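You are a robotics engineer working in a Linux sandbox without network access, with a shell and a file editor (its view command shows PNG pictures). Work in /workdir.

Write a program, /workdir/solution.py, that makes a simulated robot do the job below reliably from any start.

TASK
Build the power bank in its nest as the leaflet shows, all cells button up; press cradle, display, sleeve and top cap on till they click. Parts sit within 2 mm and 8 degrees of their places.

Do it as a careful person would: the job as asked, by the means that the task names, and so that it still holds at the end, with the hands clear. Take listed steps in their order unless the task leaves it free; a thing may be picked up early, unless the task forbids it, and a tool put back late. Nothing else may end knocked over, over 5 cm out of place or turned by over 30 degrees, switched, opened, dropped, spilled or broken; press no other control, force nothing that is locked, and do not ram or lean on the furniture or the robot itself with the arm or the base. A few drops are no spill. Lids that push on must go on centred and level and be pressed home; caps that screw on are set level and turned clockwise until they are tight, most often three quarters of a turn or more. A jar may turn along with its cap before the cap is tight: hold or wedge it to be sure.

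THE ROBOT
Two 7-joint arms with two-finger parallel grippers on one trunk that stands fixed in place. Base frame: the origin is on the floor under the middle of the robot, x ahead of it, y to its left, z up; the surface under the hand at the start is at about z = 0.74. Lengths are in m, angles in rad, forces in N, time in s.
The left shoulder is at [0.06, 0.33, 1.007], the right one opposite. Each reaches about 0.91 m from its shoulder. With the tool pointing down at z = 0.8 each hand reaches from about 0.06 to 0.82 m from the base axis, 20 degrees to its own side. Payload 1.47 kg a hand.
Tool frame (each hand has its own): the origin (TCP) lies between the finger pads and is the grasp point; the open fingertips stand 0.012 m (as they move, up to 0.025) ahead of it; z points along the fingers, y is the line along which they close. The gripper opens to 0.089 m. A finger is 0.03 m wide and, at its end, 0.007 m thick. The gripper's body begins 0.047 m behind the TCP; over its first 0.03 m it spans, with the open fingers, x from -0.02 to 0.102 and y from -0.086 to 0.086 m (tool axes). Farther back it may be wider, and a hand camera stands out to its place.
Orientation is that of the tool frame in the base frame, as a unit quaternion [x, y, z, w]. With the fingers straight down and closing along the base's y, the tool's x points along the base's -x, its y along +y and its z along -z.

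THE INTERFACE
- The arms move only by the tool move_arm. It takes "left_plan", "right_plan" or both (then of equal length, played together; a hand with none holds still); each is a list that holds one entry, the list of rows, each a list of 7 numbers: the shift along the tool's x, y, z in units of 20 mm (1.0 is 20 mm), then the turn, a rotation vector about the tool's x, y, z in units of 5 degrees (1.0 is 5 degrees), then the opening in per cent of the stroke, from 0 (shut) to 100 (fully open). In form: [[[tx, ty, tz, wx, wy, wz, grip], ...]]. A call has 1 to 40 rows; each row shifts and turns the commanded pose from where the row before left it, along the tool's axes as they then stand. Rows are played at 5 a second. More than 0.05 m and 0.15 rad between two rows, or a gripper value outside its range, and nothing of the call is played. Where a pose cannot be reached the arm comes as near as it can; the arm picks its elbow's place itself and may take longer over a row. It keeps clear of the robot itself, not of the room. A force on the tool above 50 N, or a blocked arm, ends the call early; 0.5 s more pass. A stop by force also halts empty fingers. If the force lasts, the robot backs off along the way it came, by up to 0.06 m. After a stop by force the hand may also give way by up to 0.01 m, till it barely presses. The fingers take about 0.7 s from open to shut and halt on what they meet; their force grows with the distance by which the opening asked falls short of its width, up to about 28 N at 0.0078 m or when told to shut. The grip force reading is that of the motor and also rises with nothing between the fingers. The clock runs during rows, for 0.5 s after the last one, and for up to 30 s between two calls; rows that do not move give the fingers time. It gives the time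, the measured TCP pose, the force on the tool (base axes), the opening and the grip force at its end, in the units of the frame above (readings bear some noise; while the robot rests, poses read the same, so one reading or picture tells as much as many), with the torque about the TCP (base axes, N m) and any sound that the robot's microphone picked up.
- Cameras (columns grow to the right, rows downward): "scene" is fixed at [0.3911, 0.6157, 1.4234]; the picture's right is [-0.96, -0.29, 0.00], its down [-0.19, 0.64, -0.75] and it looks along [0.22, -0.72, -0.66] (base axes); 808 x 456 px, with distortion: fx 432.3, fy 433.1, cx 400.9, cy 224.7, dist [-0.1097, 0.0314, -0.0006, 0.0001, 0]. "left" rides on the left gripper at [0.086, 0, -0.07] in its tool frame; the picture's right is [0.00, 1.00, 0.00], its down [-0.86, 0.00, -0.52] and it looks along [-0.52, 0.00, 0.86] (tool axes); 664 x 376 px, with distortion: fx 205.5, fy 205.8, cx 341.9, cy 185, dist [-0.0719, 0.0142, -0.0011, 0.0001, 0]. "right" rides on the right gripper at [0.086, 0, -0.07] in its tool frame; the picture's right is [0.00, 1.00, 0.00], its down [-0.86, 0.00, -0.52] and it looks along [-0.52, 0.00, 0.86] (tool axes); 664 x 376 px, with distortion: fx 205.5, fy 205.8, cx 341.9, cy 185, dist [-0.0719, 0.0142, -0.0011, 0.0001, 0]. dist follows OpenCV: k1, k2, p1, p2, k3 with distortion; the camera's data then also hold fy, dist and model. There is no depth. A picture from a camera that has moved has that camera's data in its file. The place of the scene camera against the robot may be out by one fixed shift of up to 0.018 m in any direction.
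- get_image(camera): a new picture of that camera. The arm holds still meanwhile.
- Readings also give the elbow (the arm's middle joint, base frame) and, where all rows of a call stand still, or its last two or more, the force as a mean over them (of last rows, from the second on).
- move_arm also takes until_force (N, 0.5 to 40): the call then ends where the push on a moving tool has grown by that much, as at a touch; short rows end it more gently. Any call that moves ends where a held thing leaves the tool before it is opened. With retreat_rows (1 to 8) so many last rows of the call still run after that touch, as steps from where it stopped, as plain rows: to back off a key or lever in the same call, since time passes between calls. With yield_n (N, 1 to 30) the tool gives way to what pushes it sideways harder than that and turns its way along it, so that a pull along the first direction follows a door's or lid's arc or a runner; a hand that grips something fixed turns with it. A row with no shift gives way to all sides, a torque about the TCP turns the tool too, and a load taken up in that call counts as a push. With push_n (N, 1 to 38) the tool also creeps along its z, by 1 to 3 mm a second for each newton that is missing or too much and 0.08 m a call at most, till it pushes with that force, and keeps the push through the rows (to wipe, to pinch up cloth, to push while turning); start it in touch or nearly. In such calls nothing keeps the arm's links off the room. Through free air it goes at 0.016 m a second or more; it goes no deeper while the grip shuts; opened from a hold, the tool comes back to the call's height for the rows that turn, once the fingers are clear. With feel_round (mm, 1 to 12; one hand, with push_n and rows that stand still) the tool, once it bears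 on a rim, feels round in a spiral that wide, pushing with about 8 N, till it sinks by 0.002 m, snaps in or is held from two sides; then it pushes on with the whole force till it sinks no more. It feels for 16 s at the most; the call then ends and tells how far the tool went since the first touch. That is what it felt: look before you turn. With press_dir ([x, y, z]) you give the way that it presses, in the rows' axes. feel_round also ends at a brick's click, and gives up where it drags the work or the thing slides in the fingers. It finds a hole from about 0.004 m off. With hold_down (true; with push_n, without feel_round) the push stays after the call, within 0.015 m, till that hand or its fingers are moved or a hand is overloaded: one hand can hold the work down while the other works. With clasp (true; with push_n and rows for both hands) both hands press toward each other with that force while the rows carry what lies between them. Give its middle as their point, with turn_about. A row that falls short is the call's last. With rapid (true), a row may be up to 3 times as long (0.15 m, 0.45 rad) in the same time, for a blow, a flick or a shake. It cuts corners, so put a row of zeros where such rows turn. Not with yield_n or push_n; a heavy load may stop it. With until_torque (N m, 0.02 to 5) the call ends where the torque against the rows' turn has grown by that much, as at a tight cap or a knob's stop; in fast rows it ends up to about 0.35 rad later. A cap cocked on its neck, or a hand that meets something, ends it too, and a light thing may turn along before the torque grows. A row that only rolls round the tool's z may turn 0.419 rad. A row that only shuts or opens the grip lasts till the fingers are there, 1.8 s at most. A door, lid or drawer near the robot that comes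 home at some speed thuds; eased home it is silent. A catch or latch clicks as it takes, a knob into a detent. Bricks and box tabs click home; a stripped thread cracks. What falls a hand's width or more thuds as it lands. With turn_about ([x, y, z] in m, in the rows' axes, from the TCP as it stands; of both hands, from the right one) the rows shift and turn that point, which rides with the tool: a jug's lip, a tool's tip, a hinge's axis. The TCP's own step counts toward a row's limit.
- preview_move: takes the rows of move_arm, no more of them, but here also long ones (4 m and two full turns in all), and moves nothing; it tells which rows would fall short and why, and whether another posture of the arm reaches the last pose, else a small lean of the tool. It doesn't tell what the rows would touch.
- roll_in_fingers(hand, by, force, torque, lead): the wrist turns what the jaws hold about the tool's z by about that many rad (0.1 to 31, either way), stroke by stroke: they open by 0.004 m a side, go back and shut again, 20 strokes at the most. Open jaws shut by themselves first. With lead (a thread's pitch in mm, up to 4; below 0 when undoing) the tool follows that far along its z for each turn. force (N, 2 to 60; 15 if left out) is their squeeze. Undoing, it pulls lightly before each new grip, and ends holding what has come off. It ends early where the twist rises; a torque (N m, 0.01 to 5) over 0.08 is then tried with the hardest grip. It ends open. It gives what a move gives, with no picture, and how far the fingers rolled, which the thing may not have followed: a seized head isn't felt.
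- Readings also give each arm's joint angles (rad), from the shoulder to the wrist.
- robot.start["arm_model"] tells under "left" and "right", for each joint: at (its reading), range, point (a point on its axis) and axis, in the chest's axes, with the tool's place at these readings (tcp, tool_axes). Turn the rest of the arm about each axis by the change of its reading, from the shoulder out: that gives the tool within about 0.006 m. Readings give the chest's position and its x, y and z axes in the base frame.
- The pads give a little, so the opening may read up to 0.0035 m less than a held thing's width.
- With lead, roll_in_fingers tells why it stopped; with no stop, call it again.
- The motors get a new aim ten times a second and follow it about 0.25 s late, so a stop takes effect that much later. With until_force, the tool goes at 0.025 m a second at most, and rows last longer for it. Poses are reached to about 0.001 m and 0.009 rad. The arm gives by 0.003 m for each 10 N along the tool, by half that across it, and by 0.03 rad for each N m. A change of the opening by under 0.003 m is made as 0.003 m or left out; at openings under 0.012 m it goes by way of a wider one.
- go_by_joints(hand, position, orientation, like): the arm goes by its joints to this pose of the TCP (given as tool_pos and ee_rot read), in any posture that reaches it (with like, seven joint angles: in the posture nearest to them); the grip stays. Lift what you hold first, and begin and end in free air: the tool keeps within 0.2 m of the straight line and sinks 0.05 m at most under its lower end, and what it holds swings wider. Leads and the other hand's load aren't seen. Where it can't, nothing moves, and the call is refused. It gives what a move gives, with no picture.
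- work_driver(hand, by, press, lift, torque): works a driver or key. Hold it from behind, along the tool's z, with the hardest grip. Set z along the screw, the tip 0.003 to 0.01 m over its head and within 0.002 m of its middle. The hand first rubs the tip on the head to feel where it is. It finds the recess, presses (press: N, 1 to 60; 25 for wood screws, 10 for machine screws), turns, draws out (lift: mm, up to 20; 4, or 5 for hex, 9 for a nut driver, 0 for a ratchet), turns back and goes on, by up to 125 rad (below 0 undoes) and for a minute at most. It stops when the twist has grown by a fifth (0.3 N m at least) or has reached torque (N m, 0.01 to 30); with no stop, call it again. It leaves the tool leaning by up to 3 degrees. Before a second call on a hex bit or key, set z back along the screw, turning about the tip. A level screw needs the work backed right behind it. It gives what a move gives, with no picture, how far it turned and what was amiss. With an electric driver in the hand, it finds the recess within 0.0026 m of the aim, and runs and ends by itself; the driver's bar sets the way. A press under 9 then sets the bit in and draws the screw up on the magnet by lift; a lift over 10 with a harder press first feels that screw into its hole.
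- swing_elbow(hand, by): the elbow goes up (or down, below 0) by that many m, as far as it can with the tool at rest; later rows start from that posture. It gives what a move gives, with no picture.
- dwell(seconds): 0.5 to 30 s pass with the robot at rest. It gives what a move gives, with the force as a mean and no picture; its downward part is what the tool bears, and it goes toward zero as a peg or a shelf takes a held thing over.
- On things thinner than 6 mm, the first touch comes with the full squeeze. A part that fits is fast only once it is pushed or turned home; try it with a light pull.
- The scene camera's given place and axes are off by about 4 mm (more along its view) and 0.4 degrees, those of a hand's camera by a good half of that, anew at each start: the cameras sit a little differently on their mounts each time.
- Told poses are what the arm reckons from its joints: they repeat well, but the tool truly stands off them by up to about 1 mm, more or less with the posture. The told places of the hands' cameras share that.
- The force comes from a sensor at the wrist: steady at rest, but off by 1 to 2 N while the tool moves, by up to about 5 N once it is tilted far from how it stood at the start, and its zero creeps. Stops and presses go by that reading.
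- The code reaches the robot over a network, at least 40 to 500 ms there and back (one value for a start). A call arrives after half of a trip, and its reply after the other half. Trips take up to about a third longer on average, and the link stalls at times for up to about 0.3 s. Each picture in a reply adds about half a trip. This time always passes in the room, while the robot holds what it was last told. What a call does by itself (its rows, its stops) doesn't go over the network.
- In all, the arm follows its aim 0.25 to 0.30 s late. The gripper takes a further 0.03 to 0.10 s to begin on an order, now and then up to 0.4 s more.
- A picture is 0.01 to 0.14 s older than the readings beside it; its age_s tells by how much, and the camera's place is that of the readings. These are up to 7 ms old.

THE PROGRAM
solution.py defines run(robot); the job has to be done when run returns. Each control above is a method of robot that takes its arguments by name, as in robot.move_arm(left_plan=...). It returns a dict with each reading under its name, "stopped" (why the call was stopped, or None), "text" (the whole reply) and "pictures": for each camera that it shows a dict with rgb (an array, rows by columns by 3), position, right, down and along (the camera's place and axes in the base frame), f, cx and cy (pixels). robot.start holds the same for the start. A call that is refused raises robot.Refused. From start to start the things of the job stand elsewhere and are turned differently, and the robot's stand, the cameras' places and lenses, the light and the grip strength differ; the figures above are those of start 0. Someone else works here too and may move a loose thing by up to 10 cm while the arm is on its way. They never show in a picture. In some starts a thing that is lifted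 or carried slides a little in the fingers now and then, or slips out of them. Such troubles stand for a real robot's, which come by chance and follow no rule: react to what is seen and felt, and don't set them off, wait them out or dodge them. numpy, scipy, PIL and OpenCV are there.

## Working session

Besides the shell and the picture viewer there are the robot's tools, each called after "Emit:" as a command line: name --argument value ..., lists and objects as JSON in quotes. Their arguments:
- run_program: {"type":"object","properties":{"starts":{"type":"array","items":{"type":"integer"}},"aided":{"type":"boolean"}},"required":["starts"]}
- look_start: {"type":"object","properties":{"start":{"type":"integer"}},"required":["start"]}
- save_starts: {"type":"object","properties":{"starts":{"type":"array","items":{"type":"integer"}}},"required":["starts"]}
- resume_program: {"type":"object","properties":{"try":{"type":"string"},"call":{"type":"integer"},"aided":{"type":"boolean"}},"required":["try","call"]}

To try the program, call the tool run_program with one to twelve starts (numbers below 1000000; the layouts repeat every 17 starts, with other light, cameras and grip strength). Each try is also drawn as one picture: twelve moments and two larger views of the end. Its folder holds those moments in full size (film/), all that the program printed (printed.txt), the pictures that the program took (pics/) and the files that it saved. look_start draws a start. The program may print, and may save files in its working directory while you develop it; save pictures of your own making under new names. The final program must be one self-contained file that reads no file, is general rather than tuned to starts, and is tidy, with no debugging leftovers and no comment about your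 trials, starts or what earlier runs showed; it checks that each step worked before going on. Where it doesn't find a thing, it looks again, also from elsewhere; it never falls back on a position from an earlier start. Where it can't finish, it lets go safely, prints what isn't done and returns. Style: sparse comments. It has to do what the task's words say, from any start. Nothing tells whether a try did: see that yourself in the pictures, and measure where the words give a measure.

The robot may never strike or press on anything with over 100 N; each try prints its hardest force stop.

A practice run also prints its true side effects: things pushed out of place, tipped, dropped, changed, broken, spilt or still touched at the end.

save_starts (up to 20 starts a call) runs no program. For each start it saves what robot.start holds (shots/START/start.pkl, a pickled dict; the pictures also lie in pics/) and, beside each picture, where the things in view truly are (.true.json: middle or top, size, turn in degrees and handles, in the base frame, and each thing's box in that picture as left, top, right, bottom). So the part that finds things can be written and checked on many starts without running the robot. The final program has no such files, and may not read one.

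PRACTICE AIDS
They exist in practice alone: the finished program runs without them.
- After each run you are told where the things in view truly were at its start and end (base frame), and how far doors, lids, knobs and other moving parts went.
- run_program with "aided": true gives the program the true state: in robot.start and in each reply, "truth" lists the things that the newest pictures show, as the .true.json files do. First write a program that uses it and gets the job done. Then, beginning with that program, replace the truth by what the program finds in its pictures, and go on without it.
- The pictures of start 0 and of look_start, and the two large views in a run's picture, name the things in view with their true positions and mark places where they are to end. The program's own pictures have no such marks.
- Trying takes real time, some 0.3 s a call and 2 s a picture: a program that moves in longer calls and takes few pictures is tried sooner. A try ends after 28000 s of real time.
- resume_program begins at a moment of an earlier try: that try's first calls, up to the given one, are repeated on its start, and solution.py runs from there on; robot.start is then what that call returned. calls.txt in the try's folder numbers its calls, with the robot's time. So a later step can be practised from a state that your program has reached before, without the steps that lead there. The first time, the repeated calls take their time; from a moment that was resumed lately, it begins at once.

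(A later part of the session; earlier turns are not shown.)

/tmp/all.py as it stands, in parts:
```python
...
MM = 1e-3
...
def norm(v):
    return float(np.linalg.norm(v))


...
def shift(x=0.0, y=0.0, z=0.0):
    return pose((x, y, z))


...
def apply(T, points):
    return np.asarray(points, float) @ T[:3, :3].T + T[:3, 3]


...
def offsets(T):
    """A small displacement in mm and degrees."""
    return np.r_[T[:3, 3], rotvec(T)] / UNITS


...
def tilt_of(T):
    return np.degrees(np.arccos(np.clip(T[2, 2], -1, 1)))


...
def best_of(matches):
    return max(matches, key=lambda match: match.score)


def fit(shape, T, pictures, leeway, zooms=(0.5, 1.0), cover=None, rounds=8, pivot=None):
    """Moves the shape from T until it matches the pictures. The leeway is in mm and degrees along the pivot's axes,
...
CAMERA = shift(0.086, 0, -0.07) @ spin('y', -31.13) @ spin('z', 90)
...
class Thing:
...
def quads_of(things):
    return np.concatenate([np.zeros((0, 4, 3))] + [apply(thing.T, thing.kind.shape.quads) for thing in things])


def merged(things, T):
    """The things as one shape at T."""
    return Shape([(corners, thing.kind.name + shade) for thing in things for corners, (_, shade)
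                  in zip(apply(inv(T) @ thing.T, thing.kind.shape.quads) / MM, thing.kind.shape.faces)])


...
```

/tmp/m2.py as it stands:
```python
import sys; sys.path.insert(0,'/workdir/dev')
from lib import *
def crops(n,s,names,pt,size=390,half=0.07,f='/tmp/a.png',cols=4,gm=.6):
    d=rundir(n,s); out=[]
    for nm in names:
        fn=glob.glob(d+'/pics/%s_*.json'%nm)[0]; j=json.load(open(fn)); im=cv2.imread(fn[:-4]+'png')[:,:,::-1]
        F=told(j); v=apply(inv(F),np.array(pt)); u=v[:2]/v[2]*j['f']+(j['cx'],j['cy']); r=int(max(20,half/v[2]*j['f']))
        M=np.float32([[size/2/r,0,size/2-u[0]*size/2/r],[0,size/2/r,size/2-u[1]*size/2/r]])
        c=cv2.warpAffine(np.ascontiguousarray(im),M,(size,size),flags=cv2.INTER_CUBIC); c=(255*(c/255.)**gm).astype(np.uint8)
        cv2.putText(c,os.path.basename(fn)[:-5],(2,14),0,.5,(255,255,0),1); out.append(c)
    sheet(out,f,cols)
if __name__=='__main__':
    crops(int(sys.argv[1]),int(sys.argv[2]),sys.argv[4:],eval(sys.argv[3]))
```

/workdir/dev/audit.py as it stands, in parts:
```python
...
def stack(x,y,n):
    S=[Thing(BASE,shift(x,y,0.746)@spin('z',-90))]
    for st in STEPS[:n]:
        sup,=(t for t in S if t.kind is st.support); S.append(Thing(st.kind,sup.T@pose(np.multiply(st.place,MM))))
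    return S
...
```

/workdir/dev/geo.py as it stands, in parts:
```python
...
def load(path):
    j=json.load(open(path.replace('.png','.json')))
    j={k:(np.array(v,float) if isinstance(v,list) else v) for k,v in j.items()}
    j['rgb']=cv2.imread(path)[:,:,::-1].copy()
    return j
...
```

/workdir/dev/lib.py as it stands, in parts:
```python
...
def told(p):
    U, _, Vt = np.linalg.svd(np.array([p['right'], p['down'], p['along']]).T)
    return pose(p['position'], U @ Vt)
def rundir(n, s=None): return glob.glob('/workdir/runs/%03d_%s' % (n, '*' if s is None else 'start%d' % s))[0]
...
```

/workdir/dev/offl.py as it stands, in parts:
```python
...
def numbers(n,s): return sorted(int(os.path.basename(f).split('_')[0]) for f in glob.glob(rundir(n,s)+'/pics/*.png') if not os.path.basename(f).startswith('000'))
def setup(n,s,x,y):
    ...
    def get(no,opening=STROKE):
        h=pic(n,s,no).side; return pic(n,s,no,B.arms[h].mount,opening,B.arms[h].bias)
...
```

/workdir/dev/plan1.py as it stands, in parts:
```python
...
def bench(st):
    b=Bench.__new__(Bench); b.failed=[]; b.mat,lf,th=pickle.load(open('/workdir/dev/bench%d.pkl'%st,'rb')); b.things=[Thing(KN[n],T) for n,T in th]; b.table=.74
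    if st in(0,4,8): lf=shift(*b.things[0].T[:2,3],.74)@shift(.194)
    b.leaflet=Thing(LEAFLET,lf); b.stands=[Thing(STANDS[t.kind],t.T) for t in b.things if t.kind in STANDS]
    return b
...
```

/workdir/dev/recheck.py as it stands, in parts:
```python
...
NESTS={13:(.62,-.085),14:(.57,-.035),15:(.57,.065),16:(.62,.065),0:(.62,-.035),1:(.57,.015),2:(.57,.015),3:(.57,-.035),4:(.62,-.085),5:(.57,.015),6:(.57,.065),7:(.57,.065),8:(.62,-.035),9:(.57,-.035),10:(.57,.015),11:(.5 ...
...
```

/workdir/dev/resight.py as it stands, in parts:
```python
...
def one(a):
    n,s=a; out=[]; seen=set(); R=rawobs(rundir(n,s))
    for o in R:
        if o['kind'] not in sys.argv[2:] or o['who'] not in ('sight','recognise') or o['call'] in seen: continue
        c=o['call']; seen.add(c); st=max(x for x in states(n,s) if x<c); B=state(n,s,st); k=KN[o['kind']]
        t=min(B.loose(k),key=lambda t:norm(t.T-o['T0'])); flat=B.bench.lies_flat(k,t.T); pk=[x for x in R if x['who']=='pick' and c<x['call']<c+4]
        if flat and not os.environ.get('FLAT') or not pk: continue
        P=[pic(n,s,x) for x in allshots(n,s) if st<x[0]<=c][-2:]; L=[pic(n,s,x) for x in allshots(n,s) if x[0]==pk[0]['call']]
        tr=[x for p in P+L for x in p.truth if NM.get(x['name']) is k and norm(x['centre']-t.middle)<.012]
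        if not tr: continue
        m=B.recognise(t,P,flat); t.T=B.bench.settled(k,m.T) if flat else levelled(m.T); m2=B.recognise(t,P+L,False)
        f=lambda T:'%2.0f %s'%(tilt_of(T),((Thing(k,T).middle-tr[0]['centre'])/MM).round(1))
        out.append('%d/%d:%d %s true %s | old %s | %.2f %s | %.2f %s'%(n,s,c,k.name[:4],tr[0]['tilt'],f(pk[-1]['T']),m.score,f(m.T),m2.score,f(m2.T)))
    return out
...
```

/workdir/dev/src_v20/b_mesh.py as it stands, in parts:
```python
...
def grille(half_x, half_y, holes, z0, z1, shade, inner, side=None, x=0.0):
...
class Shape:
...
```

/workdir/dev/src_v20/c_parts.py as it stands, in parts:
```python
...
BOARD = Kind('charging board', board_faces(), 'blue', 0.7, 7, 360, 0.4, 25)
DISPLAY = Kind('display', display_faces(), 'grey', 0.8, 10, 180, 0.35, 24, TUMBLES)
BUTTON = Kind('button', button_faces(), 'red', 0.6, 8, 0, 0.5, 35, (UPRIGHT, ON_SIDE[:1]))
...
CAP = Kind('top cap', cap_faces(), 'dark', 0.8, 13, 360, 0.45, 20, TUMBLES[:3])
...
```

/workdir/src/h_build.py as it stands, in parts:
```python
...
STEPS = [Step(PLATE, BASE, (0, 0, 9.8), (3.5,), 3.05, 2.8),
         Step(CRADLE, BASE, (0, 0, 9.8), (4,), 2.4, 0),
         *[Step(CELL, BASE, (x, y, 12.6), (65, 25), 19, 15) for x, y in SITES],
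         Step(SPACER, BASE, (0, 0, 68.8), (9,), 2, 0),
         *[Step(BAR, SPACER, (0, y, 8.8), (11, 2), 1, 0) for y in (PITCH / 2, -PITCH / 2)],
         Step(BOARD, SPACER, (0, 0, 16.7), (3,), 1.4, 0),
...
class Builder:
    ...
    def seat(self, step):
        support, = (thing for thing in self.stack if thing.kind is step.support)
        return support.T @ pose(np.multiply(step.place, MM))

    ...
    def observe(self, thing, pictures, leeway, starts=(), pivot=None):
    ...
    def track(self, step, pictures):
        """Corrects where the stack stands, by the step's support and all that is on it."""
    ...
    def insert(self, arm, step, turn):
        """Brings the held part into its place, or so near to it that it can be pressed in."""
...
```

```bash
cd /workdir; ls -l --time-style=full-iso runs/074_*/film.png | awk '{print $7,$9}' | cut -c1-8,19-50 | tr '\n' ' '; python3 - <<'E'
import sys; sys.path.insert(0,'/tmp')
from m2 import *
crops(74,216,'480 495 540'.split(),(0.57,0.015,0.84),size=330,f='/tmp/a1.png',cols=3)
crops(74,224,'771 777 792'.split(),(0.57,-0.035,0.84),size=330,f='/tmp/a2.png',cols=3)
cv2.imwrite('/tmp/a.png',np.vstack([cv2.imread('/tmp/a1.png'),cv2.imread('/tmp/a2.png')]))
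E
echo; sed -n 432,462p runs/074_start216/calls.txt | awk '{printf "%s %s %s; ",$1,$2,substr($4,1,3)}'; ls runs/074_start216/pics | grep png | tail -18 | tr '\n' ' '; echo; for n in 70 71 72; do for f in runs/0${n}_*/dev.txt; do echo $f; sed -n '/== STEP 17/,$p' $f | grep "lower\|FEEL\|probe\|TOUCH\|RUB\|inspect top\|clicked cap\|in hand top" | cut -c1-150 | tr -s ' ' | head -12; done; done 2>/dev/null | tail -90
```

```text
00:00:00 runs/074_start216/film.png 00:00:00 runs/074_start217/film.png 00:00:00 runs/074_start218/film.png 00:00:00 runs/074_start219/film.png 00:00:00 runs/074_start220/film.png 00:00:00 runs/074_start221/film.png 00:00:00 runs/074_start222/film.png 00:00:00 runs/074_start223/film.png 00:00:00 runs/074_start224/film.png 00:00:00 runs/074_start225/film.png 00:00:00 runs/074_start226/film.png 00:00:00 runs/074_start227/film.png 
432 788.2 mov; 433 788.4 get; 434 792.8 mov; 435 795.0 mov; 436 796.9 mov; 437 799.1 mov; 438 801.2 mov; 439 803.4 mov; 440 805.5 mov; 441 807.6 mov; 442 809.7 mov; 443 811.9 mov; 444 814.0 mov; 445 816.1 mov; 446 817.9 mov; 447 818.0 get; 448 823.0 go_; 449 824.7 mov; 450 828.2 mov; 451 829.1 mov; 452 830.1 mov; 453 831.0 mov; 454 831.9 mov; 455 832.9 mov; 456 833.8 mov; 457 834.8 mov; 458 835.7 mov; 459 836.6 mov; 460 837.9 mov; 461 839.0 mov; 462 841.4 go_; 449_right.png 451_right.png 462_right.png 464_right.png 468_right.png 470_right.png 472_right.png 480_right.png 495_right.png 512_right.png 515_right.png 518_right.png 522_right.png 527_left.png 530_left.png 533_left.png 536_left.png 540_left.png 
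 425 646 probe [1.45 0. ] [ 1.84 -0.12 1. ] [-0.1 -0.5 3.1]
 426 648 probe [1.17 0.85] [1.44 0.78 0.8 ] [-1.2 -1.1 3.9]
 427 650 probe [0.45 1.38] [0.54 1.78 0.7 ] [-1.4 -1.4 4.7]
runs/072_start194/dev.txt
 504 774 in hand top cap [0.56 0.54 0.55 0.52 0.52 0.49 0.49 0.46] [ 0.73 0.13 0.21 0.1 -0.31 0.22]
 506 779 lower [-0.3 -1. 3.94] [-0.1 -1.2 0.1]
 507 781 probe [0. 0.] [-0.3 -1.1 -0.2] [-1.1 -1.9 3.2]
 508 783 probe [0.76 0. ] [ 0.9 -1.6 0.9] [-1.2 0.1 5. ]
 509 785 probe [0.38 0.66] [0.5 0.8 0.4] [-2.5 0.9 4.7]
 510 787 probe [-0.38 0.66] [-0.4 -1. -0.2] [-0.5 -2.1 2.7]
 511 789 probe [-0.76 0. ] [-0.7 -1.1 -0.7] [-0.1 -1.7 3.4]
 512 791 probe [-0.38 -0.66] [-0.3 -1.2 -0.5] [-0.5 -0.1 2.8]
 513 793 probe [ 0.38 -0.66] [-0. -1.1 -0.4] [-1.6 -0.5 2.6]
 514 795 probe [1.45 0. ] [ 2. -0.3 1. ] [-1.6 0.6 5.4]
 515 797 probe [1.17 0.85] [2. 0.7 0.8] [-0.8 -0.3 3.7]
 516 799 probe [0.45 1.38] [0.8 1.1 0.8] [-1.8 0.9 4.3]
runs/072_start195/dev.txt
 462 787 in hand top cap [0.53 0.5 0.5 0.48 0.48 0.45 0.44 0.42] [ 0.32 0.05 0.12 -0.15 0.76 0.1 ]
 464 793 lower [0.23 0.31 2.86] [-0.6 -1. 1.1]
 466 795 inspect top cap 0.53 [ 0.56 0.24 1.72 -0.08 0.38 0.15] 0.49
 468 801 TOUCH [ 0.3 -0.34 1.87] [-0.3 -0.7 1. ]
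 474 806 clicked cap [-0.43 -0.29 0.21 0.7 0.77 0.31]
runs/072_start196/dev.txt
 421 706 in hand top cap [0.59 0.57 0.59 0.57 0.57 0.54 0.54 0.51] SLID [-0.25 0.03 1.46 -0.46 -0.07 0.08]
 423 712 lower [-0.23 0.41 4.57] [ 0. -0.2 0.8]
 424 714 probe [0. 0.] [ 0.27 0.51 -0.4 ] [-1. -1.4 4.6]
 425 716 probe [0.76 0. ] [ 0.87 -0.49 -0.8 ] [-0.3 -1.6 3. ]
 426 718 probe [0.38 0.66] [ 0.57 1.31 -0.5 ] [-0.4 -1. 4.1]
 427 720 probe [-0.38 0.66] [ 0.27 0.81 -0.5 ] [-0.4 -0.8 4. ]
 428 723 probe [-0.76 0. ] [-0.43 0.91 -0.5 ] [-1. -1.4 4.6]
 429 725 probe [-0.38 -0.66] [-0.13 -0.79 -2.6 ] [ 0.7 -0.5 2.3]
 429 725 FEEL [-0.13 -0.79 1.97] [ 0.7 -0.5 2.3] 
 431 727 inspect top cap 0.58 [ 0.55 -0.18 2.22 -0.38 0.04 -0.13] 0.49
 433 729 inspect top cap 0.62 [ 0.81 -0.18 1.8 -0.47 -0.28 -0.15] 0.36
 435 737 TOUCH [0.34 0.1 1.42] [0.2 0.1 0.5]
runs/072_start197/dev.txt
 465 983 in hand top cap [0.57 0.55 0.56 0.53 0.53 0.51 0.5 0.48] [-0.93 0.01 0.27 -0.01 0.6 0.07]
 467 989 lower [ 0.07 -0.34 2.59] [0.9 0.3 1.2]
 469 991 inspect top cap 0.48 [ 1.28 0.18 1.64 -0.46 1.66 0.4 ] 0.46
 471 998 TOUCH [0.43 0.09 1.77] [0.7 0.3 1. ]
 477 1003 clicked cap [ 0.13 -0.29 0.11 0.57 0.08 0.22]
runs/072_start198/dev.txt
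 454 932 lower [-0.16 0.37 0.11] [-0.7 1.9 1. ]
 473 961 in hand top cap [0.66 0.64 0.64 0.61 0.61 0.58 0.58 0.55] [-0.84 0.05 0.05 -0.08 0.47 0.15]
 475 968 lower [0.27 0.37 2.1 ] [-0.7 1. 1.5]
 477 970 inspect top cap 0.69 [-0.66 0.22 1.54 -0.05 -0.43 0.05] 0.61
 480 981 TOUCH [0.21 0.6 1.56] [-0.5 0.5 1.1]
 489 992 clicked cap [-0.27 -0. 0.53 -0.18 0.51 0.34]
runs/072_start199/dev.txt
 707 1210 in hand top cap [0.53 0.51 0.56 0.53 0.53 0.5 0.5 0.47] SLID [-0.33 0.11 1.94 0.05 0.44 0.24]
 709 1215 lower [ 0.23 -0.36 2.67] [ 0.5 -1. -0.1]
 711 1217 inspect top cap 0.56 [-0.39 0.3 1.44 0.21 -0.4 -0.17] 0.49
 714 1227 TOUCH [0.45 0.26 1.49] [ 0.3 -1.1 1.1]
 722 1234 clicked cap [ 0.03 -0.2 0.24 -0.16 -0.06 0.11]
runs/072_start200/dev.txt
 491 836 in hand top cap [0.67 0.64 0.65 0.62 0.62 0.59 0.59 0.56] [-0.15 -0.05 0.28 0.16 0.17 -0.02]
 493 843 lower [ 0.01 -0.12 2.84] [-0.5 -0.3 -0.4]
 495 844 inspect top cap 0.67 [-0.35 0.12 1.25 -0.51 -0.6 0.09] 0.6
 498 854 TOUCH [0.25 0.31 1.58] [-0.9 0.1 1. ]
 505 861 clicked cap [ 0.02 -0.12 0.71 -0.98 0.6 -0.08]
runs/072_start201/dev.txt
 660 1169 in hand top cap [0.57 0.55 0.55 0.53 0.52 0.5 0.49 0.46] [ 0.3 0.07 -0.1 0.02 0.03 0.17]
 662 1175 lower [0.07 0.71 4.4 ] [-0.4 0.4 0.2]
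 663 1177 probe [0. 0.] [ 0.47 0.91 -0.3 ] [-1. 0.2 2.7]
 664 1179 probe [0.76 0. ] [ 1.57 0.21 -0.4 ] [-2.3 -0.5 4.3]
 665 1181 probe [0.38 0.66] [ 1.07 1.21 -0.3 ] [-1.4 -0.3 3.1]
 666 1183 probe [-0.38 0.66] [ 0.57 1.11 -0.4 ] [-1.7 -0.7 3.7]
 667 1185 probe [-0.76 0. ] [-0.53 0.61 -0.4 ] [-2. 0.4 2.9]
 668 1188 probe [-0.38 -0.66] [-0.33 -0.69 -2.5 ] [-0.8 0.3 0.8]
 668 1188 FEEL [-0.33 -0.69 1.9 ] [-0.8 0.3 0.8] 
 670 1189 inspect top cap 0.54 [-1.1 -0.01 1.35 -0.44 -2.42 -0.21] 0.41
 672 1195 TOUCH [0.27 0.25 1.75] [-0.9 0.4 0.6]
 680 1202 clicked cap [ 0.22 -0.22 0.46 -0.23 1.02 0.14]
runs/072_start202/dev.txt
 473 741 in hand top cap [0.59 0.57 0.58 0.55 0.55 0.53 0.52 0.49] [ 0.17 0. 0.34 -0.25 0.7 -0.01]
 475 746 lower [-0.33 -0.07 5.17] [-1. -0.1 1.2]
 476 748 probe [0. 0.] [ 0.07 0.03 -0.3 ] [-1.7 0.7 4. ]
 477 750 probe [0.76 0. ] [ 1.27 0.03 -0.3 ] [-2.2 0.4 4.2]
 478 752 probe [0.38 0.66] [ 0.47 0.53 -0.8 ] [-2.2 0.5 3.5]
 479 754 probe [-0.38 0.66] [-0.63 0.43 -2.2 ] [-0.6 0. 1.4]
 479 754 FEEL [-0.63 0.43 2.97] [-0.6 0. 1.4] 
 481 756 inspect top cap 0.56 [ 0.68 -0.09 1.45 -0.67 1.9 0.25] 0.47
 483 762 TOUCH [ 0.06 -0.33 1.68] [-0.7 -0.1 1.4]
 491 769 clicked cap [-1.37 0.03 -0.06 -0.09 1.32 -0.17]
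runs/072_start203/dev.txt
 450 762 in hand top cap [0.54 0.52 0.55 0.52 0.52 0.49 0.49 0.41] SLID [-1. -0.05 1.38 0.3 0.23 0.03]
 452 768 lower [ 0.25 -0.29 2.67] [-1. 1.4 0.1]
 454 770 inspect top cap 0.4 [ 0.86 0.39 0.53 -0.01 2.35 0.03] 0.36
 456 776 TOUCH [ 0.33 -0.4 1.77] [-0.5 1.4 1.4]
 464 783 clicked cap [ 0.27 -0.12 0.09 -0.31 1.1 0.15]
```

View /tmp/a.png

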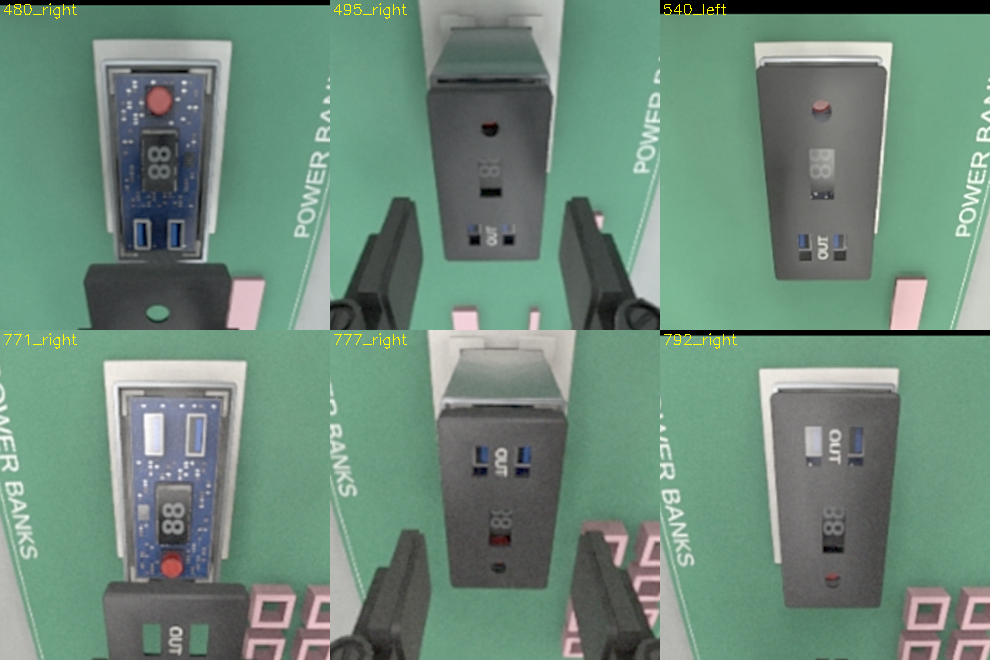

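```bash
cd /workdir; cat > dev/captrk.py <<'E'
import sys; sys.path.insert(0,'/workdir/dev')
from recheck import *
def capview(n,s):
    x,y=NESTS[s%17]; B,get=setup(n,s,x,y); N=numbers(n,s); seat=B.seat(STEPS[-1]); tools={}
    for k in N[-22:]:
        tools[k]=told(json.load(open(glob.glob(rundir(n,s)+'/pics/%03d_*.json'%k)[0])))@inv(CAMERA)
    ks=[(a,b) for a,b in zip(N[-22:],N[-21:]) if .9<tools[a][2,3]<.93 and .04<norm(tools[a][:2,3]-(x,y))<.08 and norm(tools[b][:2,3]-(x,y))<.02 and .88<tools[b][2,3]<.9]
    a,b=ks[-1]; p=get(a,.044); q=get(b,.05); cap=Thing(CAP,seat)
    d=p.tool[:3,3]-q.tool[:3,3]
    m=B.observe(cap,[p],(3,3,4,2,2,2),[shift(d[0],d[1],p.tool[2,3]-z)@seat for z in (.846,.851)]); cap.T=m.T; B.bench.things.append(cap)
    return B,get,p,q,cap,m,N
def one(a):
    n,s=a
    try: B,get,p,q,cap,m,N=capview(n,s)
    except Exception as e: return '%d %r'%(s,e)
    out='%d %d%s cap %.2f sgn %+d '%(s,p.no,p.side[0],m.score,np.sign(p.tool[:3,0]@B.nest.T[:3,0]))
    upper=B.stack[11:]; T=upper[0].T; others=[t for t in B.bench.things if t not in upper]
    for name,shape,cover in (('all',merged(upper,T),quads_of(others)),('top',merged([t for t in upper if t.kind in(BOARD,DISPLAY,BUTTON)],T),quads_of(others+[upper[-1]]))):
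        out+='\n    '+name
        for x in (-3,-1.5,0,1.5,3):
            m=fit(shape,T@shift(x*MM),[p],(2,2,.2,0,0,1),cover=cover,rounds=6); o=offsets(inv(T)@m.T); out+=' | %.3f %+.1f %+.1f'%(m.score,o[0],o[1])
    return out
if __name__=='__main__':
    A=[(74,s) for s in (216,224,217,218,219,220,222,223,225,226,227)]
    for r in multiprocessing.Pool(2).imap(one,A): print(r,flush=True)
E
time timeout 150 python3 dev/captrk.py; sed -n 50,88p src/c_parts.py
```

```text
216 480r cap 0.62 sgn +1 
    all | 0.498 -0.1 +0.7 | 0.498 +0.0 +0.7 | 0.498 +0.2 +0.7 | 0.497 +0.3 +0.7 | 0.496 +0.4 +0.7
    top | 0.210 -2.4 +0.9 | 0.375 -0.3 +0.9 | 0.374 -0.3 +0.8 | 0.375 -0.3 +0.8 | 0.197 +1.7 +0.9
224 771r cap 0.55 sgn -1 
    all | 0.404 -1.0 +1.1 | 0.413 -0.5 +1.1 | 0.475 +0.3 +1.1 | 0.475 +0.3 +1.1 | 0.474 +0.3 +1.1
    top | 0.256 -3.8 +0.9 | 0.477 +0.2 +1.1 | 0.475 +0.2 +1.1 | 0.473 +0.2 +1.1 | 0.474 +0.2 +1.1
217 877r cap 0.59 sgn +1 
    all | 0.461 +0.0 -0.4 | 0.462 +0.0 -0.5 | 0.461 +0.0 -0.5 | 0.462 +0.0 -0.5 | 0.460 +0.0 -0.5
    top | 0.214 -1.6 -0.8 | 0.385 +0.3 -0.8 | 0.384 +0.2 -0.8 | 0.386 +0.3 -0.8 | 0.387 +0.3 -0.8
218 561r cap 0.46 sgn -1 
    all | 0.397 -2.1 +0.2 | 0.511 +0.6 +0.4 | 0.512 +0.6 +0.4 | 0.513 +0.6 +0.4 | 0.511 +0.6 +0.4
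    top | 0.289 -4.3 +0.2 | 0.489 +0.5 +0.5 | 0.487 +0.5 +0.5 | 0.487 +0.6 +0.5 | 0.487 +0.5 +0.5
219 576l cap 0.54 sgn +1 
    all | 0.388 +0.1 +0.8 | 0.387 +0.1 +0.8 | 0.390 +0.1 +0.8 | 0.338 +1.5 +1.3 | 0.334 +1.6 +2.0
    top | 0.348 +0.1 +0.6 | 0.344 +0.2 +0.6 | 0.350 +0.2 +0.6 | 0.347 +0.2 +0.6 | 0.185 +2.6 +0.7
220 IndexError('list index out of range')
222 622r cap 0.52 sgn -1 
    all | 0.481 +0.9 +0.7 | 0.481 +0.9 +0.8 | 0.482 +0.9 +0.7 | 0.482 +0.9 +0.8 | 0.481 +0.9 +0.8
    top | 0.372 +0.2 +0.5 | 0.433 +0.4 +0.7 | 0.437 +0.4 +0.7 | 0.437 +0.4 +0.7 | 0.438 +0.5 +0.7
223 505l cap 0.59 sgn +1 
    all | 0.417 -0.3 +0.5 | 0.416 -0.2 +0.5 | 0.412 +0.0 +0.5 | 0.399 +0.5 +0.5 | 0.329 +6.3 +0.6
    top | 0.343 -0.3 +0.4 | 0.343 -0.3 +0.4 | 0.337 -0.2 +0.4 | 0.340 -0.2 +0.4 | 0.216 +3.0 +0.4
225 628r cap 0.54 sgn -1 
    all | 0.379 -2.5 -0.0 | 0.489 +0.1 +0.0 | 0.488 +0.1 +0.1 | 0.488 +0.1 +0.0 | 0.487 +0.1 +0.0
    top | 0.286 -3.7 -0.2 | 0.499 -0.1 +0.1 | 0.499 -0.1 +0.1 | 0.499 -0.1 +0.1 | 0.499 -0.0 +0.1
226 531l cap 0.59 sgn +1 
    all | 0.417 +0.6 +0.6 | 0.416 +0.6 +0.6 | 0.417 +0.7 +0.6 | 0.406 +1.0 +0.7 | 0.320 +5.6 +1.9
    top | 0.271 -0.6 +0.6 | 0.381 +0.5 +0.5 | 0.382 +0.5 +0.5 | 0.382 +0.5 +0.5 | 0.240 +3.0 +0.5
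227 454r cap 0.52 sgn +1 
    all | 0.505 +0.7 +1.3 | 0.506 +0.7 +1.3 | 0.504 +0.8 +1.3 | 0.505 +0.8 +1.4 | 0.390 +5.2 +1.5
    top | 0.203 -3.3 +1.4 | 0.393 +0.4 +1.3 | 0.393 +0.4 +1.3 | 0.392 +0.4 +1.3 | 0.225 +0.4 +1.2

def spacer_faces():
    faces = grille(41.3, 20.9, [(x, y, 9.7, 9.7) for x, y in SITES], 0, 8, 'rib', 'bay', 'spacer')
    faces += grille(41.3, 20.9, [(0, y, 39.8, 5.7) for y in (-PITCH / 2, PITCH / 2)], 8, 10.4, 'spacer', 'spacer')
    for i, j in CORNERS:
        faces += block(i * 39.3, i * 41.3, j * 12, j * 20.9, 10.4, 19.7, 'spacer')
        faces += block(i * 32.5, i * 39.3, j * 18.75, j * 20.9, 10.4, 19.7, 'spacer')
        faces += block(i * 33.5, i * 39.3, j * 16.1, j * 18.75, 10.4, 16.7, 'ledge')
    return faces


def bar_faces():
    return prism(oblong(0, 0, 39, 4.95), 0, 1.15, 'bar') + prism(oblong(0, 0, 6.9, 1.1), 1.15, 7.6, 'bar')


def board_faces():
    faces = prism(oblong(0, 0, 38.7, 18.35), 0, 1.6, 'border') + lid(oblong(0, 0, 38.2, 17.85), 1.62, 'board')
    for y in (-8, 8):
        faces += prism(oblong(-26, y, 7.05, 3.35), 1.6, 11.8, 'port') + lid(oblong(-26, y, 6.55, 2.85), 11.82, 'mouth')
    for x, half_x, half_y in ((6, 12.35, 7.3), (28.9, 4.87, 4.87)):
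        faces += grille(half_x + 1.15, half_y + 1.15, [(0, 0, half_x, half_y)], 1.6, 4.1, 'socket', 'socket', x=x)
    return faces


def display_faces():
    faces = prism(oblong(0, 0, 12, 6.9), 0, 9.5, 'screen', 'case')
    for i, j in CORNERS:
        faces += band(circle(i * 3.5, j * 2, 2.75, 10), 9.52, circle(i * 3.5, j * 2, 1.4, 10), 9.52, 'digit')
    return faces


def button_faces():
    return prism(circle(0, 0, 4.25), 0, 10.1, 'button', facets=1)


def sleeve_faces():
    return grille(43.65, 23.2, [(0, 0, 42.15, 21.7)], 0, 82, 'rim', 'lining', 'sleeve')


real	0m48.247s
user	1m17.843s
sys	0m4.564s
```

```bash
cd /workdir; cat > dev/captrk2.py <<'E'
import sys; sys.path.insert(0,'/workdir/dev')
from captrk import *
def one(a):
    n,s=a
    try: B,get,p,q,cap,m,N=capview(n,s)
    except Exception as e: return '%d %r'%(s,e)
    B.track(STEPS[-1],[p]); seat=B.seat(STEPS[-1]); d=q.tool[:3,3]-p.tool[:3,3]
    out='%d %d%s sgn %+d held %s tooltilt %.0f at release %s'%(s,p.no,p.side[0],np.sign(p.tool[:3,0]@seat[:3,0]),six(inv(p.tool)@cap.T)[:3].round(1),180-tilt_of(p.tool),offsets(inv(seat)@shift(d[0],d[1])@cap.T)[[0,1,3,4,5]].round(1))
    T0=cap.T; out+='\n    in hand'
    for x in (-4,-2,2,4):
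        m=B.observe(cap,[p],(.5,.5,.5,1,1,1),[T0@shift(x*MM)]); out+=' | %.2f %s'%(m.score,offsets(inv(T0)@m.T)[[0,2]].round(1))
    for r in (q,get(N[-1],0.0)):
        out+='\n    %d'%r.no; cap.T=seat
        for x in (-4,-2,0,2,4):
            m=B.observe(cap,[r],(1,1,1.5,3,3,3),[seat@shift(x*MM,0,(r is q)*1.5*MM)]); out+=' | %.2f %s'%(m.score,offsets(inv(seat)@m.T)[[0,1,2,4]].round(1))
    return re.sub(r'(?<=\S) +',' ',out)
if __name__=='__main__':
    A=[(74,s) for s in (216,224,217,218,219,222)]
    for r in multiprocessing.Pool(2).imap(one,A): print(r,flush=True)
E
time timeout 150 python3 dev/captrk2.py | grep -v "^track"; sed -n 700,726p runs/074_start224/calls.txt | awk '{printf "%s %s %s; ",$1,$2,substr($4,1,3)}'; sed -n 405,447p runs/074_start216/calls.txt | awk '{printf "%s %s %s; ",$1,$2,substr($4,1,3)}'
```

```text
216 480r sgn +1 held [-0.6 0.2 27.4] tooltilt 0 at release [-4.3 -0.7 -0.5 -3.4 0.1]
    in hand | 0.56 [-2.5 -0.5] | 0.64 [-0.3 -0.2] | 0.63 [0.2 0.1] | 0.56 [4.1 1. ]
    495 | 0.60 [-3.3 -0.5 0. 2.5] | 0.59 [-3.1 -0.5 0.2 2.6] | 0.58 [-2.1 -0.5 0.4 3.9] | 0.58 [-1.3 -0.5 0.8 4.4] | 0.45 [ 3.4 -0.5 0.5 -0.2]
    540 | 0.44 [-4.3 -0.3 1.4 -0.1] | 0.45 [-4.3 -0.3 1.3 0.1] | 0.44 [ 1.7 -0.6 1.3 -0.7] | 0.46 [ 1.7 -0.1 -0. 1.1] | 0.43 [ 1.6 0. -0.6 1.7]
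224 771r sgn -1 held [ 0.9 -3. 12.3] tooltilt 1 at release [ 1.5 -3.3 0.2 -1.1 -0.6]
    in hand | 0.53 [-3.7 0.3] | 0.54 [-2.4 -0.4] | 0.56 [ 1.5 -0.6] | 0.56 [ 3.6 -0.5]
    777 | 0.50 [-0.7 -0.8 1.3 -3.3] | 0.51 [-0.4 -0.8 1. -3.7] | 0.50 [ 1.4 -0.8 0.8 -0.9] | 0.51 [ 1.7 -0.8 0.5 -1.1] | 0.51 [ 1.8 -0.8 0.3 -1.3]
    792 | 0.60 [-2.8 0.2 0.8 0.1] | 0.60 [-2.8 0.2 0.8 -0. ] | 0.58 [1. 0.1 0.9 0.2] | 0.60 [ 3.2 0.1 1.4 -1. ] | 0.60 [ 3.2 0. 1.4 -1. ]
217 877r sgn +1 held [-8.9 -1.2 12.7] tooltilt 10 at release [ 1. 1.4 0.7 -2.6 -0.8]
    in hand | 0.59 [-3.5 -0.7] | 0.58 [-1. -0.5] | 0.57 [1.7 0. ] | 0.57 [3.7 0.4]
    881 | 0.68 [-0.4 0.4 1.5 -0.5] | 0.68 [-0.3 0.3 1.5 -0.4] | 0.69 [-0.2 0.4 1.6 -0.5] | 0.68 [-0. 0.4 1.7 -0.5] | 0.54 [4.7 0.3 2.5 3. ]
    893 | 0.37 [-1.5 0.3 0.7 0.1] | 0.47 [0.4 0.1 1.1 1.4] | 0.47 [0.4 0.1 1.1 1.5] | 0.47 [0.4 0.1 1.1 1.5] | 0.47 [0.4 0.1 1.1 1.5]
218 561r sgn -1 held [ 0.8 -0.6 20.6] tooltilt 0 at release [-1.5 -0.7 -0.8 2.6 -1.6]
    in hand | 0.47 [-3.7 0.5] | 0.47 [-2.8 -0.3] | 0.47 [ 0.9 -0.8] | 0.47 [ 3.5 -0.6]
    565 | 0.50 [-2.5 0.1 2.2 -1.4] | 0.55 [-0.9 0.1 1.8 0.8] | 0.55 [-0.7 0.1 1.7 0.7] | 0.55 [-0.6 0.1 1.5 0.6] | 0.55 [-0.4 0.1 1.2 0.4]
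    574 | 0.40 [-3.3 -0. -0.7 -0.2] | 0.51 [-0.4 -0. 0.2 -1.1] | 0.51 [-0.4 -0. 0.3 -1. ] | 0.51 [-0.4 -0. 0.4 -0.8] | 0.51 [-0.4 -0. 0.4 -0.5]
219 576l sgn +1 held [-2. -3.4 15.8] tooltilt 1 at release [-2.3 2.3 -0.1 -0.1 -0.8]
    in hand | 0.56 [-3.7 -0.3] | 0.57 [-1.5 -0.4] | 0.57 [1.9 0.2] | 0.55 [ 4.3 -0.4]
    600 | 0.56 [-0.7 -0.8 1.5 -0.5] | 0.56 [-0.5 -0.8 1.7 -0.6] | 0.56 [-0.3 -0.8 1.9 -0.8] | 0.50 [ 1.5 -0.9 2.2 1.6] | 0.50 [ 1.7 -0.9 2.4 1.5]
    613 | 0.52 [-0.2 -0.8 1. -0.4] | 0.52 [-0.2 -0.8 1. -0.3] | 0.52 [-0.2 -0.8 1. -0.2] | 0.52 [-0.2 -0.8 1. -0.2] | 0.41 [ 2.6 -0.5 0.6 0.1]
222 622r sgn -1 held [ 5.5 0.2 11.9] tooltilt 10 at release [-2.6 0. 0.3 0.7 0.8]
    in hand | 0.48 [-4.1 -0.3] | 0.50 [-2.1 -0.1] | 0.51 [ 0.4 -0.4] | 0.49 [ 3.7 -0.2]
    629 | 0.48 [-3. -0.3 2. -4.6] | 0.52 [-0.8 -0.3 1.1 -1.8] | 0.55 [ 0.5 -0.3 0.5 0. ] | 0.55 [ 0.7 -0.3 0.3 -0.2] | 0.55 [ 0.8 -0.2 0.1 -0.3]
    638 | 0.53 [-2.9 -0. -0.4 0.5] | 0.64 [-0.3 -0.1 -0.2 0.1] | 0.64 [-0.3 -0.1 -0.1 0. ] | 0.64 [-0.3 -0.1 -0.1 0.1] | 0.64 [-0.3 -0.1 -0.1 0.1]
700 1227.8 mov; 701 1229.8 mov; 702 1232.0 mov; 703 1234.0 mov; 704 1235.9 mov; 705 1237.9 mov; 706 1239.9 mov; 707 1241.9 mov; 708 1243.8 mov; 709 1245.8 mov; 710 1247.8 mov; 711 1249.8 mov; 712 1251.8 mov; 713 1253.7 mov; 714 1255.5 mov; 715 1256.7 mov; 716 1258.3 mov; 717 1258.3 get; 718 1262.0 mov; 719 1264.1 mov; 720 1265.8 mov; 721 1268.0 mov; 722 1269.5 mov; 723 1269.6 get; 724 1271.9 mov; 725 1275.4 mov; 726 1276.1 mov; 405 735.4 get; 406 743.6 mov; 407 749.8 mov; 408 750.8 mov; 409 751.7 mov; 410 752.6 mov; 411 753.7 mov; 412 754.8 mov; 413 756.9 mov; 414 758.9 go_; 415 760.6 mov; 416 760.8 get; 417 762.2 mov; 418 762.4 get; 419 768.6 go_; 420 770.1 mov; 421 770.3 get; 422 772.0 mov; 423 772.1 get; 424 775.1 mov; 425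 775.3 get; 426 778.7 mov; 427 780.2 mov; 428 781.8 mov; 429 782.9 mov; 430 784.4 mov; 431 787.3 go_; 432 788.2 mov; 433 788.4 get; 434 792.8 mov; 435 795.0 mov; 436 796.9 mov; 437 799.1 mov; 438 801.2 mov; 439 803.4 mov; 440 805.5 mov; 441 807.6 mov; 442 809.7 mov; 443 811.9 mov; 444 814.0 mov; 445 816.1 mov; 446 817.9 mov; 447 818.0 get; real	0m13.285s
user	0m24.322s
sys	0m0.592s
```

```bash
cd /workdir; grep -n "def grille" -A8 src/b_mesh.py | head -12; cat > dev/captrk3.py <<'E'
import sys; sys.path.insert(0,'/workdir/dev')
from captrk import *
def holes(B,p,hx,hy):
    seat=B.seat(STEPS[-1]); mask=apply(seat,Shape(grille(80,60,[(0,0,hx,hy)],18,18.1,'mask','mask')).quads)
    M=[fit(CAP.shape,seat@shift(x*MM,y*MM,MM),[p],(2,2,.7,.5,.5,1),cover=mask,rounds=6) for x,y in [(0,0),(3.3,0),(-3.3,0),(0,3),(0,-3)]]
    b=best_of(M); o=[m.score for m in M if norm((m.T-b.T)[:2,3])>1.5*MM]
    return '%.2f/%.2f %s'%(b.score,max(o,default=0),offsets(inv(seat)@b.T)[[0,1,2,5]].round(1))
def one(a):
    n,s,extra=a
    try: B,get,p,q,cap,m,N=capview(n,s)
    except Exception as e: return '%d %r'%(s,e)
    B.track(STEPS[-1],[p]); out='%d'%s
    for k in (N[-1],*extra):
        r=get(k,0.0); out+='\n  %d%s '%(k,r.side[0])+' | '.join(holes(B,r,*h) for h in ((37,17),))
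    return re.sub(r'(?<=\S) +',' ',out).replace('\n',' ',1)
if __name__=='__main__':
    A=[(74,216,(495,)),(74,224,(777,)),(73,211,(714,716,753))]+[(74,s,()) for s in (217,218,219,221,222,223,225,226,227)]+[(73,s,()) for s in (204,205,206,208,209,210,212,214,215)]
    for r in multiprocessing.Pool(2).imap(one,A): print(r,flush=True)
E
time timeout 100 python3 dev/captrk3.py | grep -v "^track"
```

```text
64:def grille(half_x, half_y, holes, z0, z1, shade, inner, side=None, x=0.0):
65-    faces = pierced(half_x, half_y, holes, z1, shade)
66-    faces += [(corners[::-1], name) for corners, name in pierced(half_x, half_y, holes, z0, shade + ':under')]
67-    faces += walls(oblong(0, 0, half_x, half_y), z0, z1, side or shade)
68-    for hole in holes:
69-        faces += walls(oblong(*hole)[::-1], z0, z1, inner)
70-    return moved(faces, x=x)
71-
72-
216   540l 0.35/0.24 [-5.1 -0.3 1.1 -0.1]
  495r 0.33/0.25 [-4.7 -0.6 1.1 -0.1]
224   792r 0.37/0.32 [ 4.1 -0.1 1. -0. ]
  777r 0.23/0.17 [ 2.8 -0.7 0.9 0.1]
211   779l 0.35/0.00 [-0.6 -0.2 0.5 -0.4]
  714l 0.26/0.19 [-0.4 4.1 1. 0.1]
  716l 0.28/0.21 [-0.2 3.8 0.8 0.1]
  753l 0.28/0.19 [-0.3 3.5 0.7 -0.1]
217   893r 0.45/0.00 [ 0.7 -0.1 0.9 0. ]
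218   574r 0.54/0.00 [-0.1 0.2 0.2 0.3]
219   613l 0.30/0.18 [-0.8 -0.9 0.6 0.1]
221   606r 0.35/0.24 [ 0.9 -0.3 0.7 -0.1]
222   638r 0.43/0.00 [-0.2 -0.3 0.6 0.1]
223   522l 0.39/0.00 [-0.1 -0.3 0.6 -0.1]
225   646r 0.52/0.00 [ 0.1 -0.3 0.5 0. ]
226   547l 0.39/0.30 [-0.7 -0.3 0.4 -0.1]
227   473r 0.49/0.00 [ 0.1 -0.6 0.2 -0.1]
204   1014r 0.43/0.00 [0.2 0.2 0.6 0.4]
205   578r 0.60/0.00 [-0. -0.1 0.5 0.2]
206   600l 0.39/0.00 [ 0.2 -0.2 0.6 0. ]
208   481r 0.50/0.00 [-0.3 -0.3 0.2 0.3]
209   770l 0.45/0.00 [ 0. -0.2 0.6 -0.2]
210   861r 0.45/0.28 [ 0.3 -0.6 0.2 0.3]
212   496r 0.45/0.00 [-0.1 -0.2 0.6 0.3]
214 IndexError('list index out of range')
215   548r 0.58/0.00 [-0. -0.3 0.6 0.4]
real	0m29.600s
user	0m54.377s
sys	0m1.460s
```

```bash
cd /workdir; timeout 60 python3 dev/btn2.py 74; python3 - <<'E'
import cv2
a=cv2.imread('/tmp/a.png')[:, :792]; cv2.imwrite('/tmp/b74s.png',cv2.resize(a,None,fx=1.8,fy=1.8,interpolation=cv2.INTER_CUBIC))
E
```

```text
11 12
```

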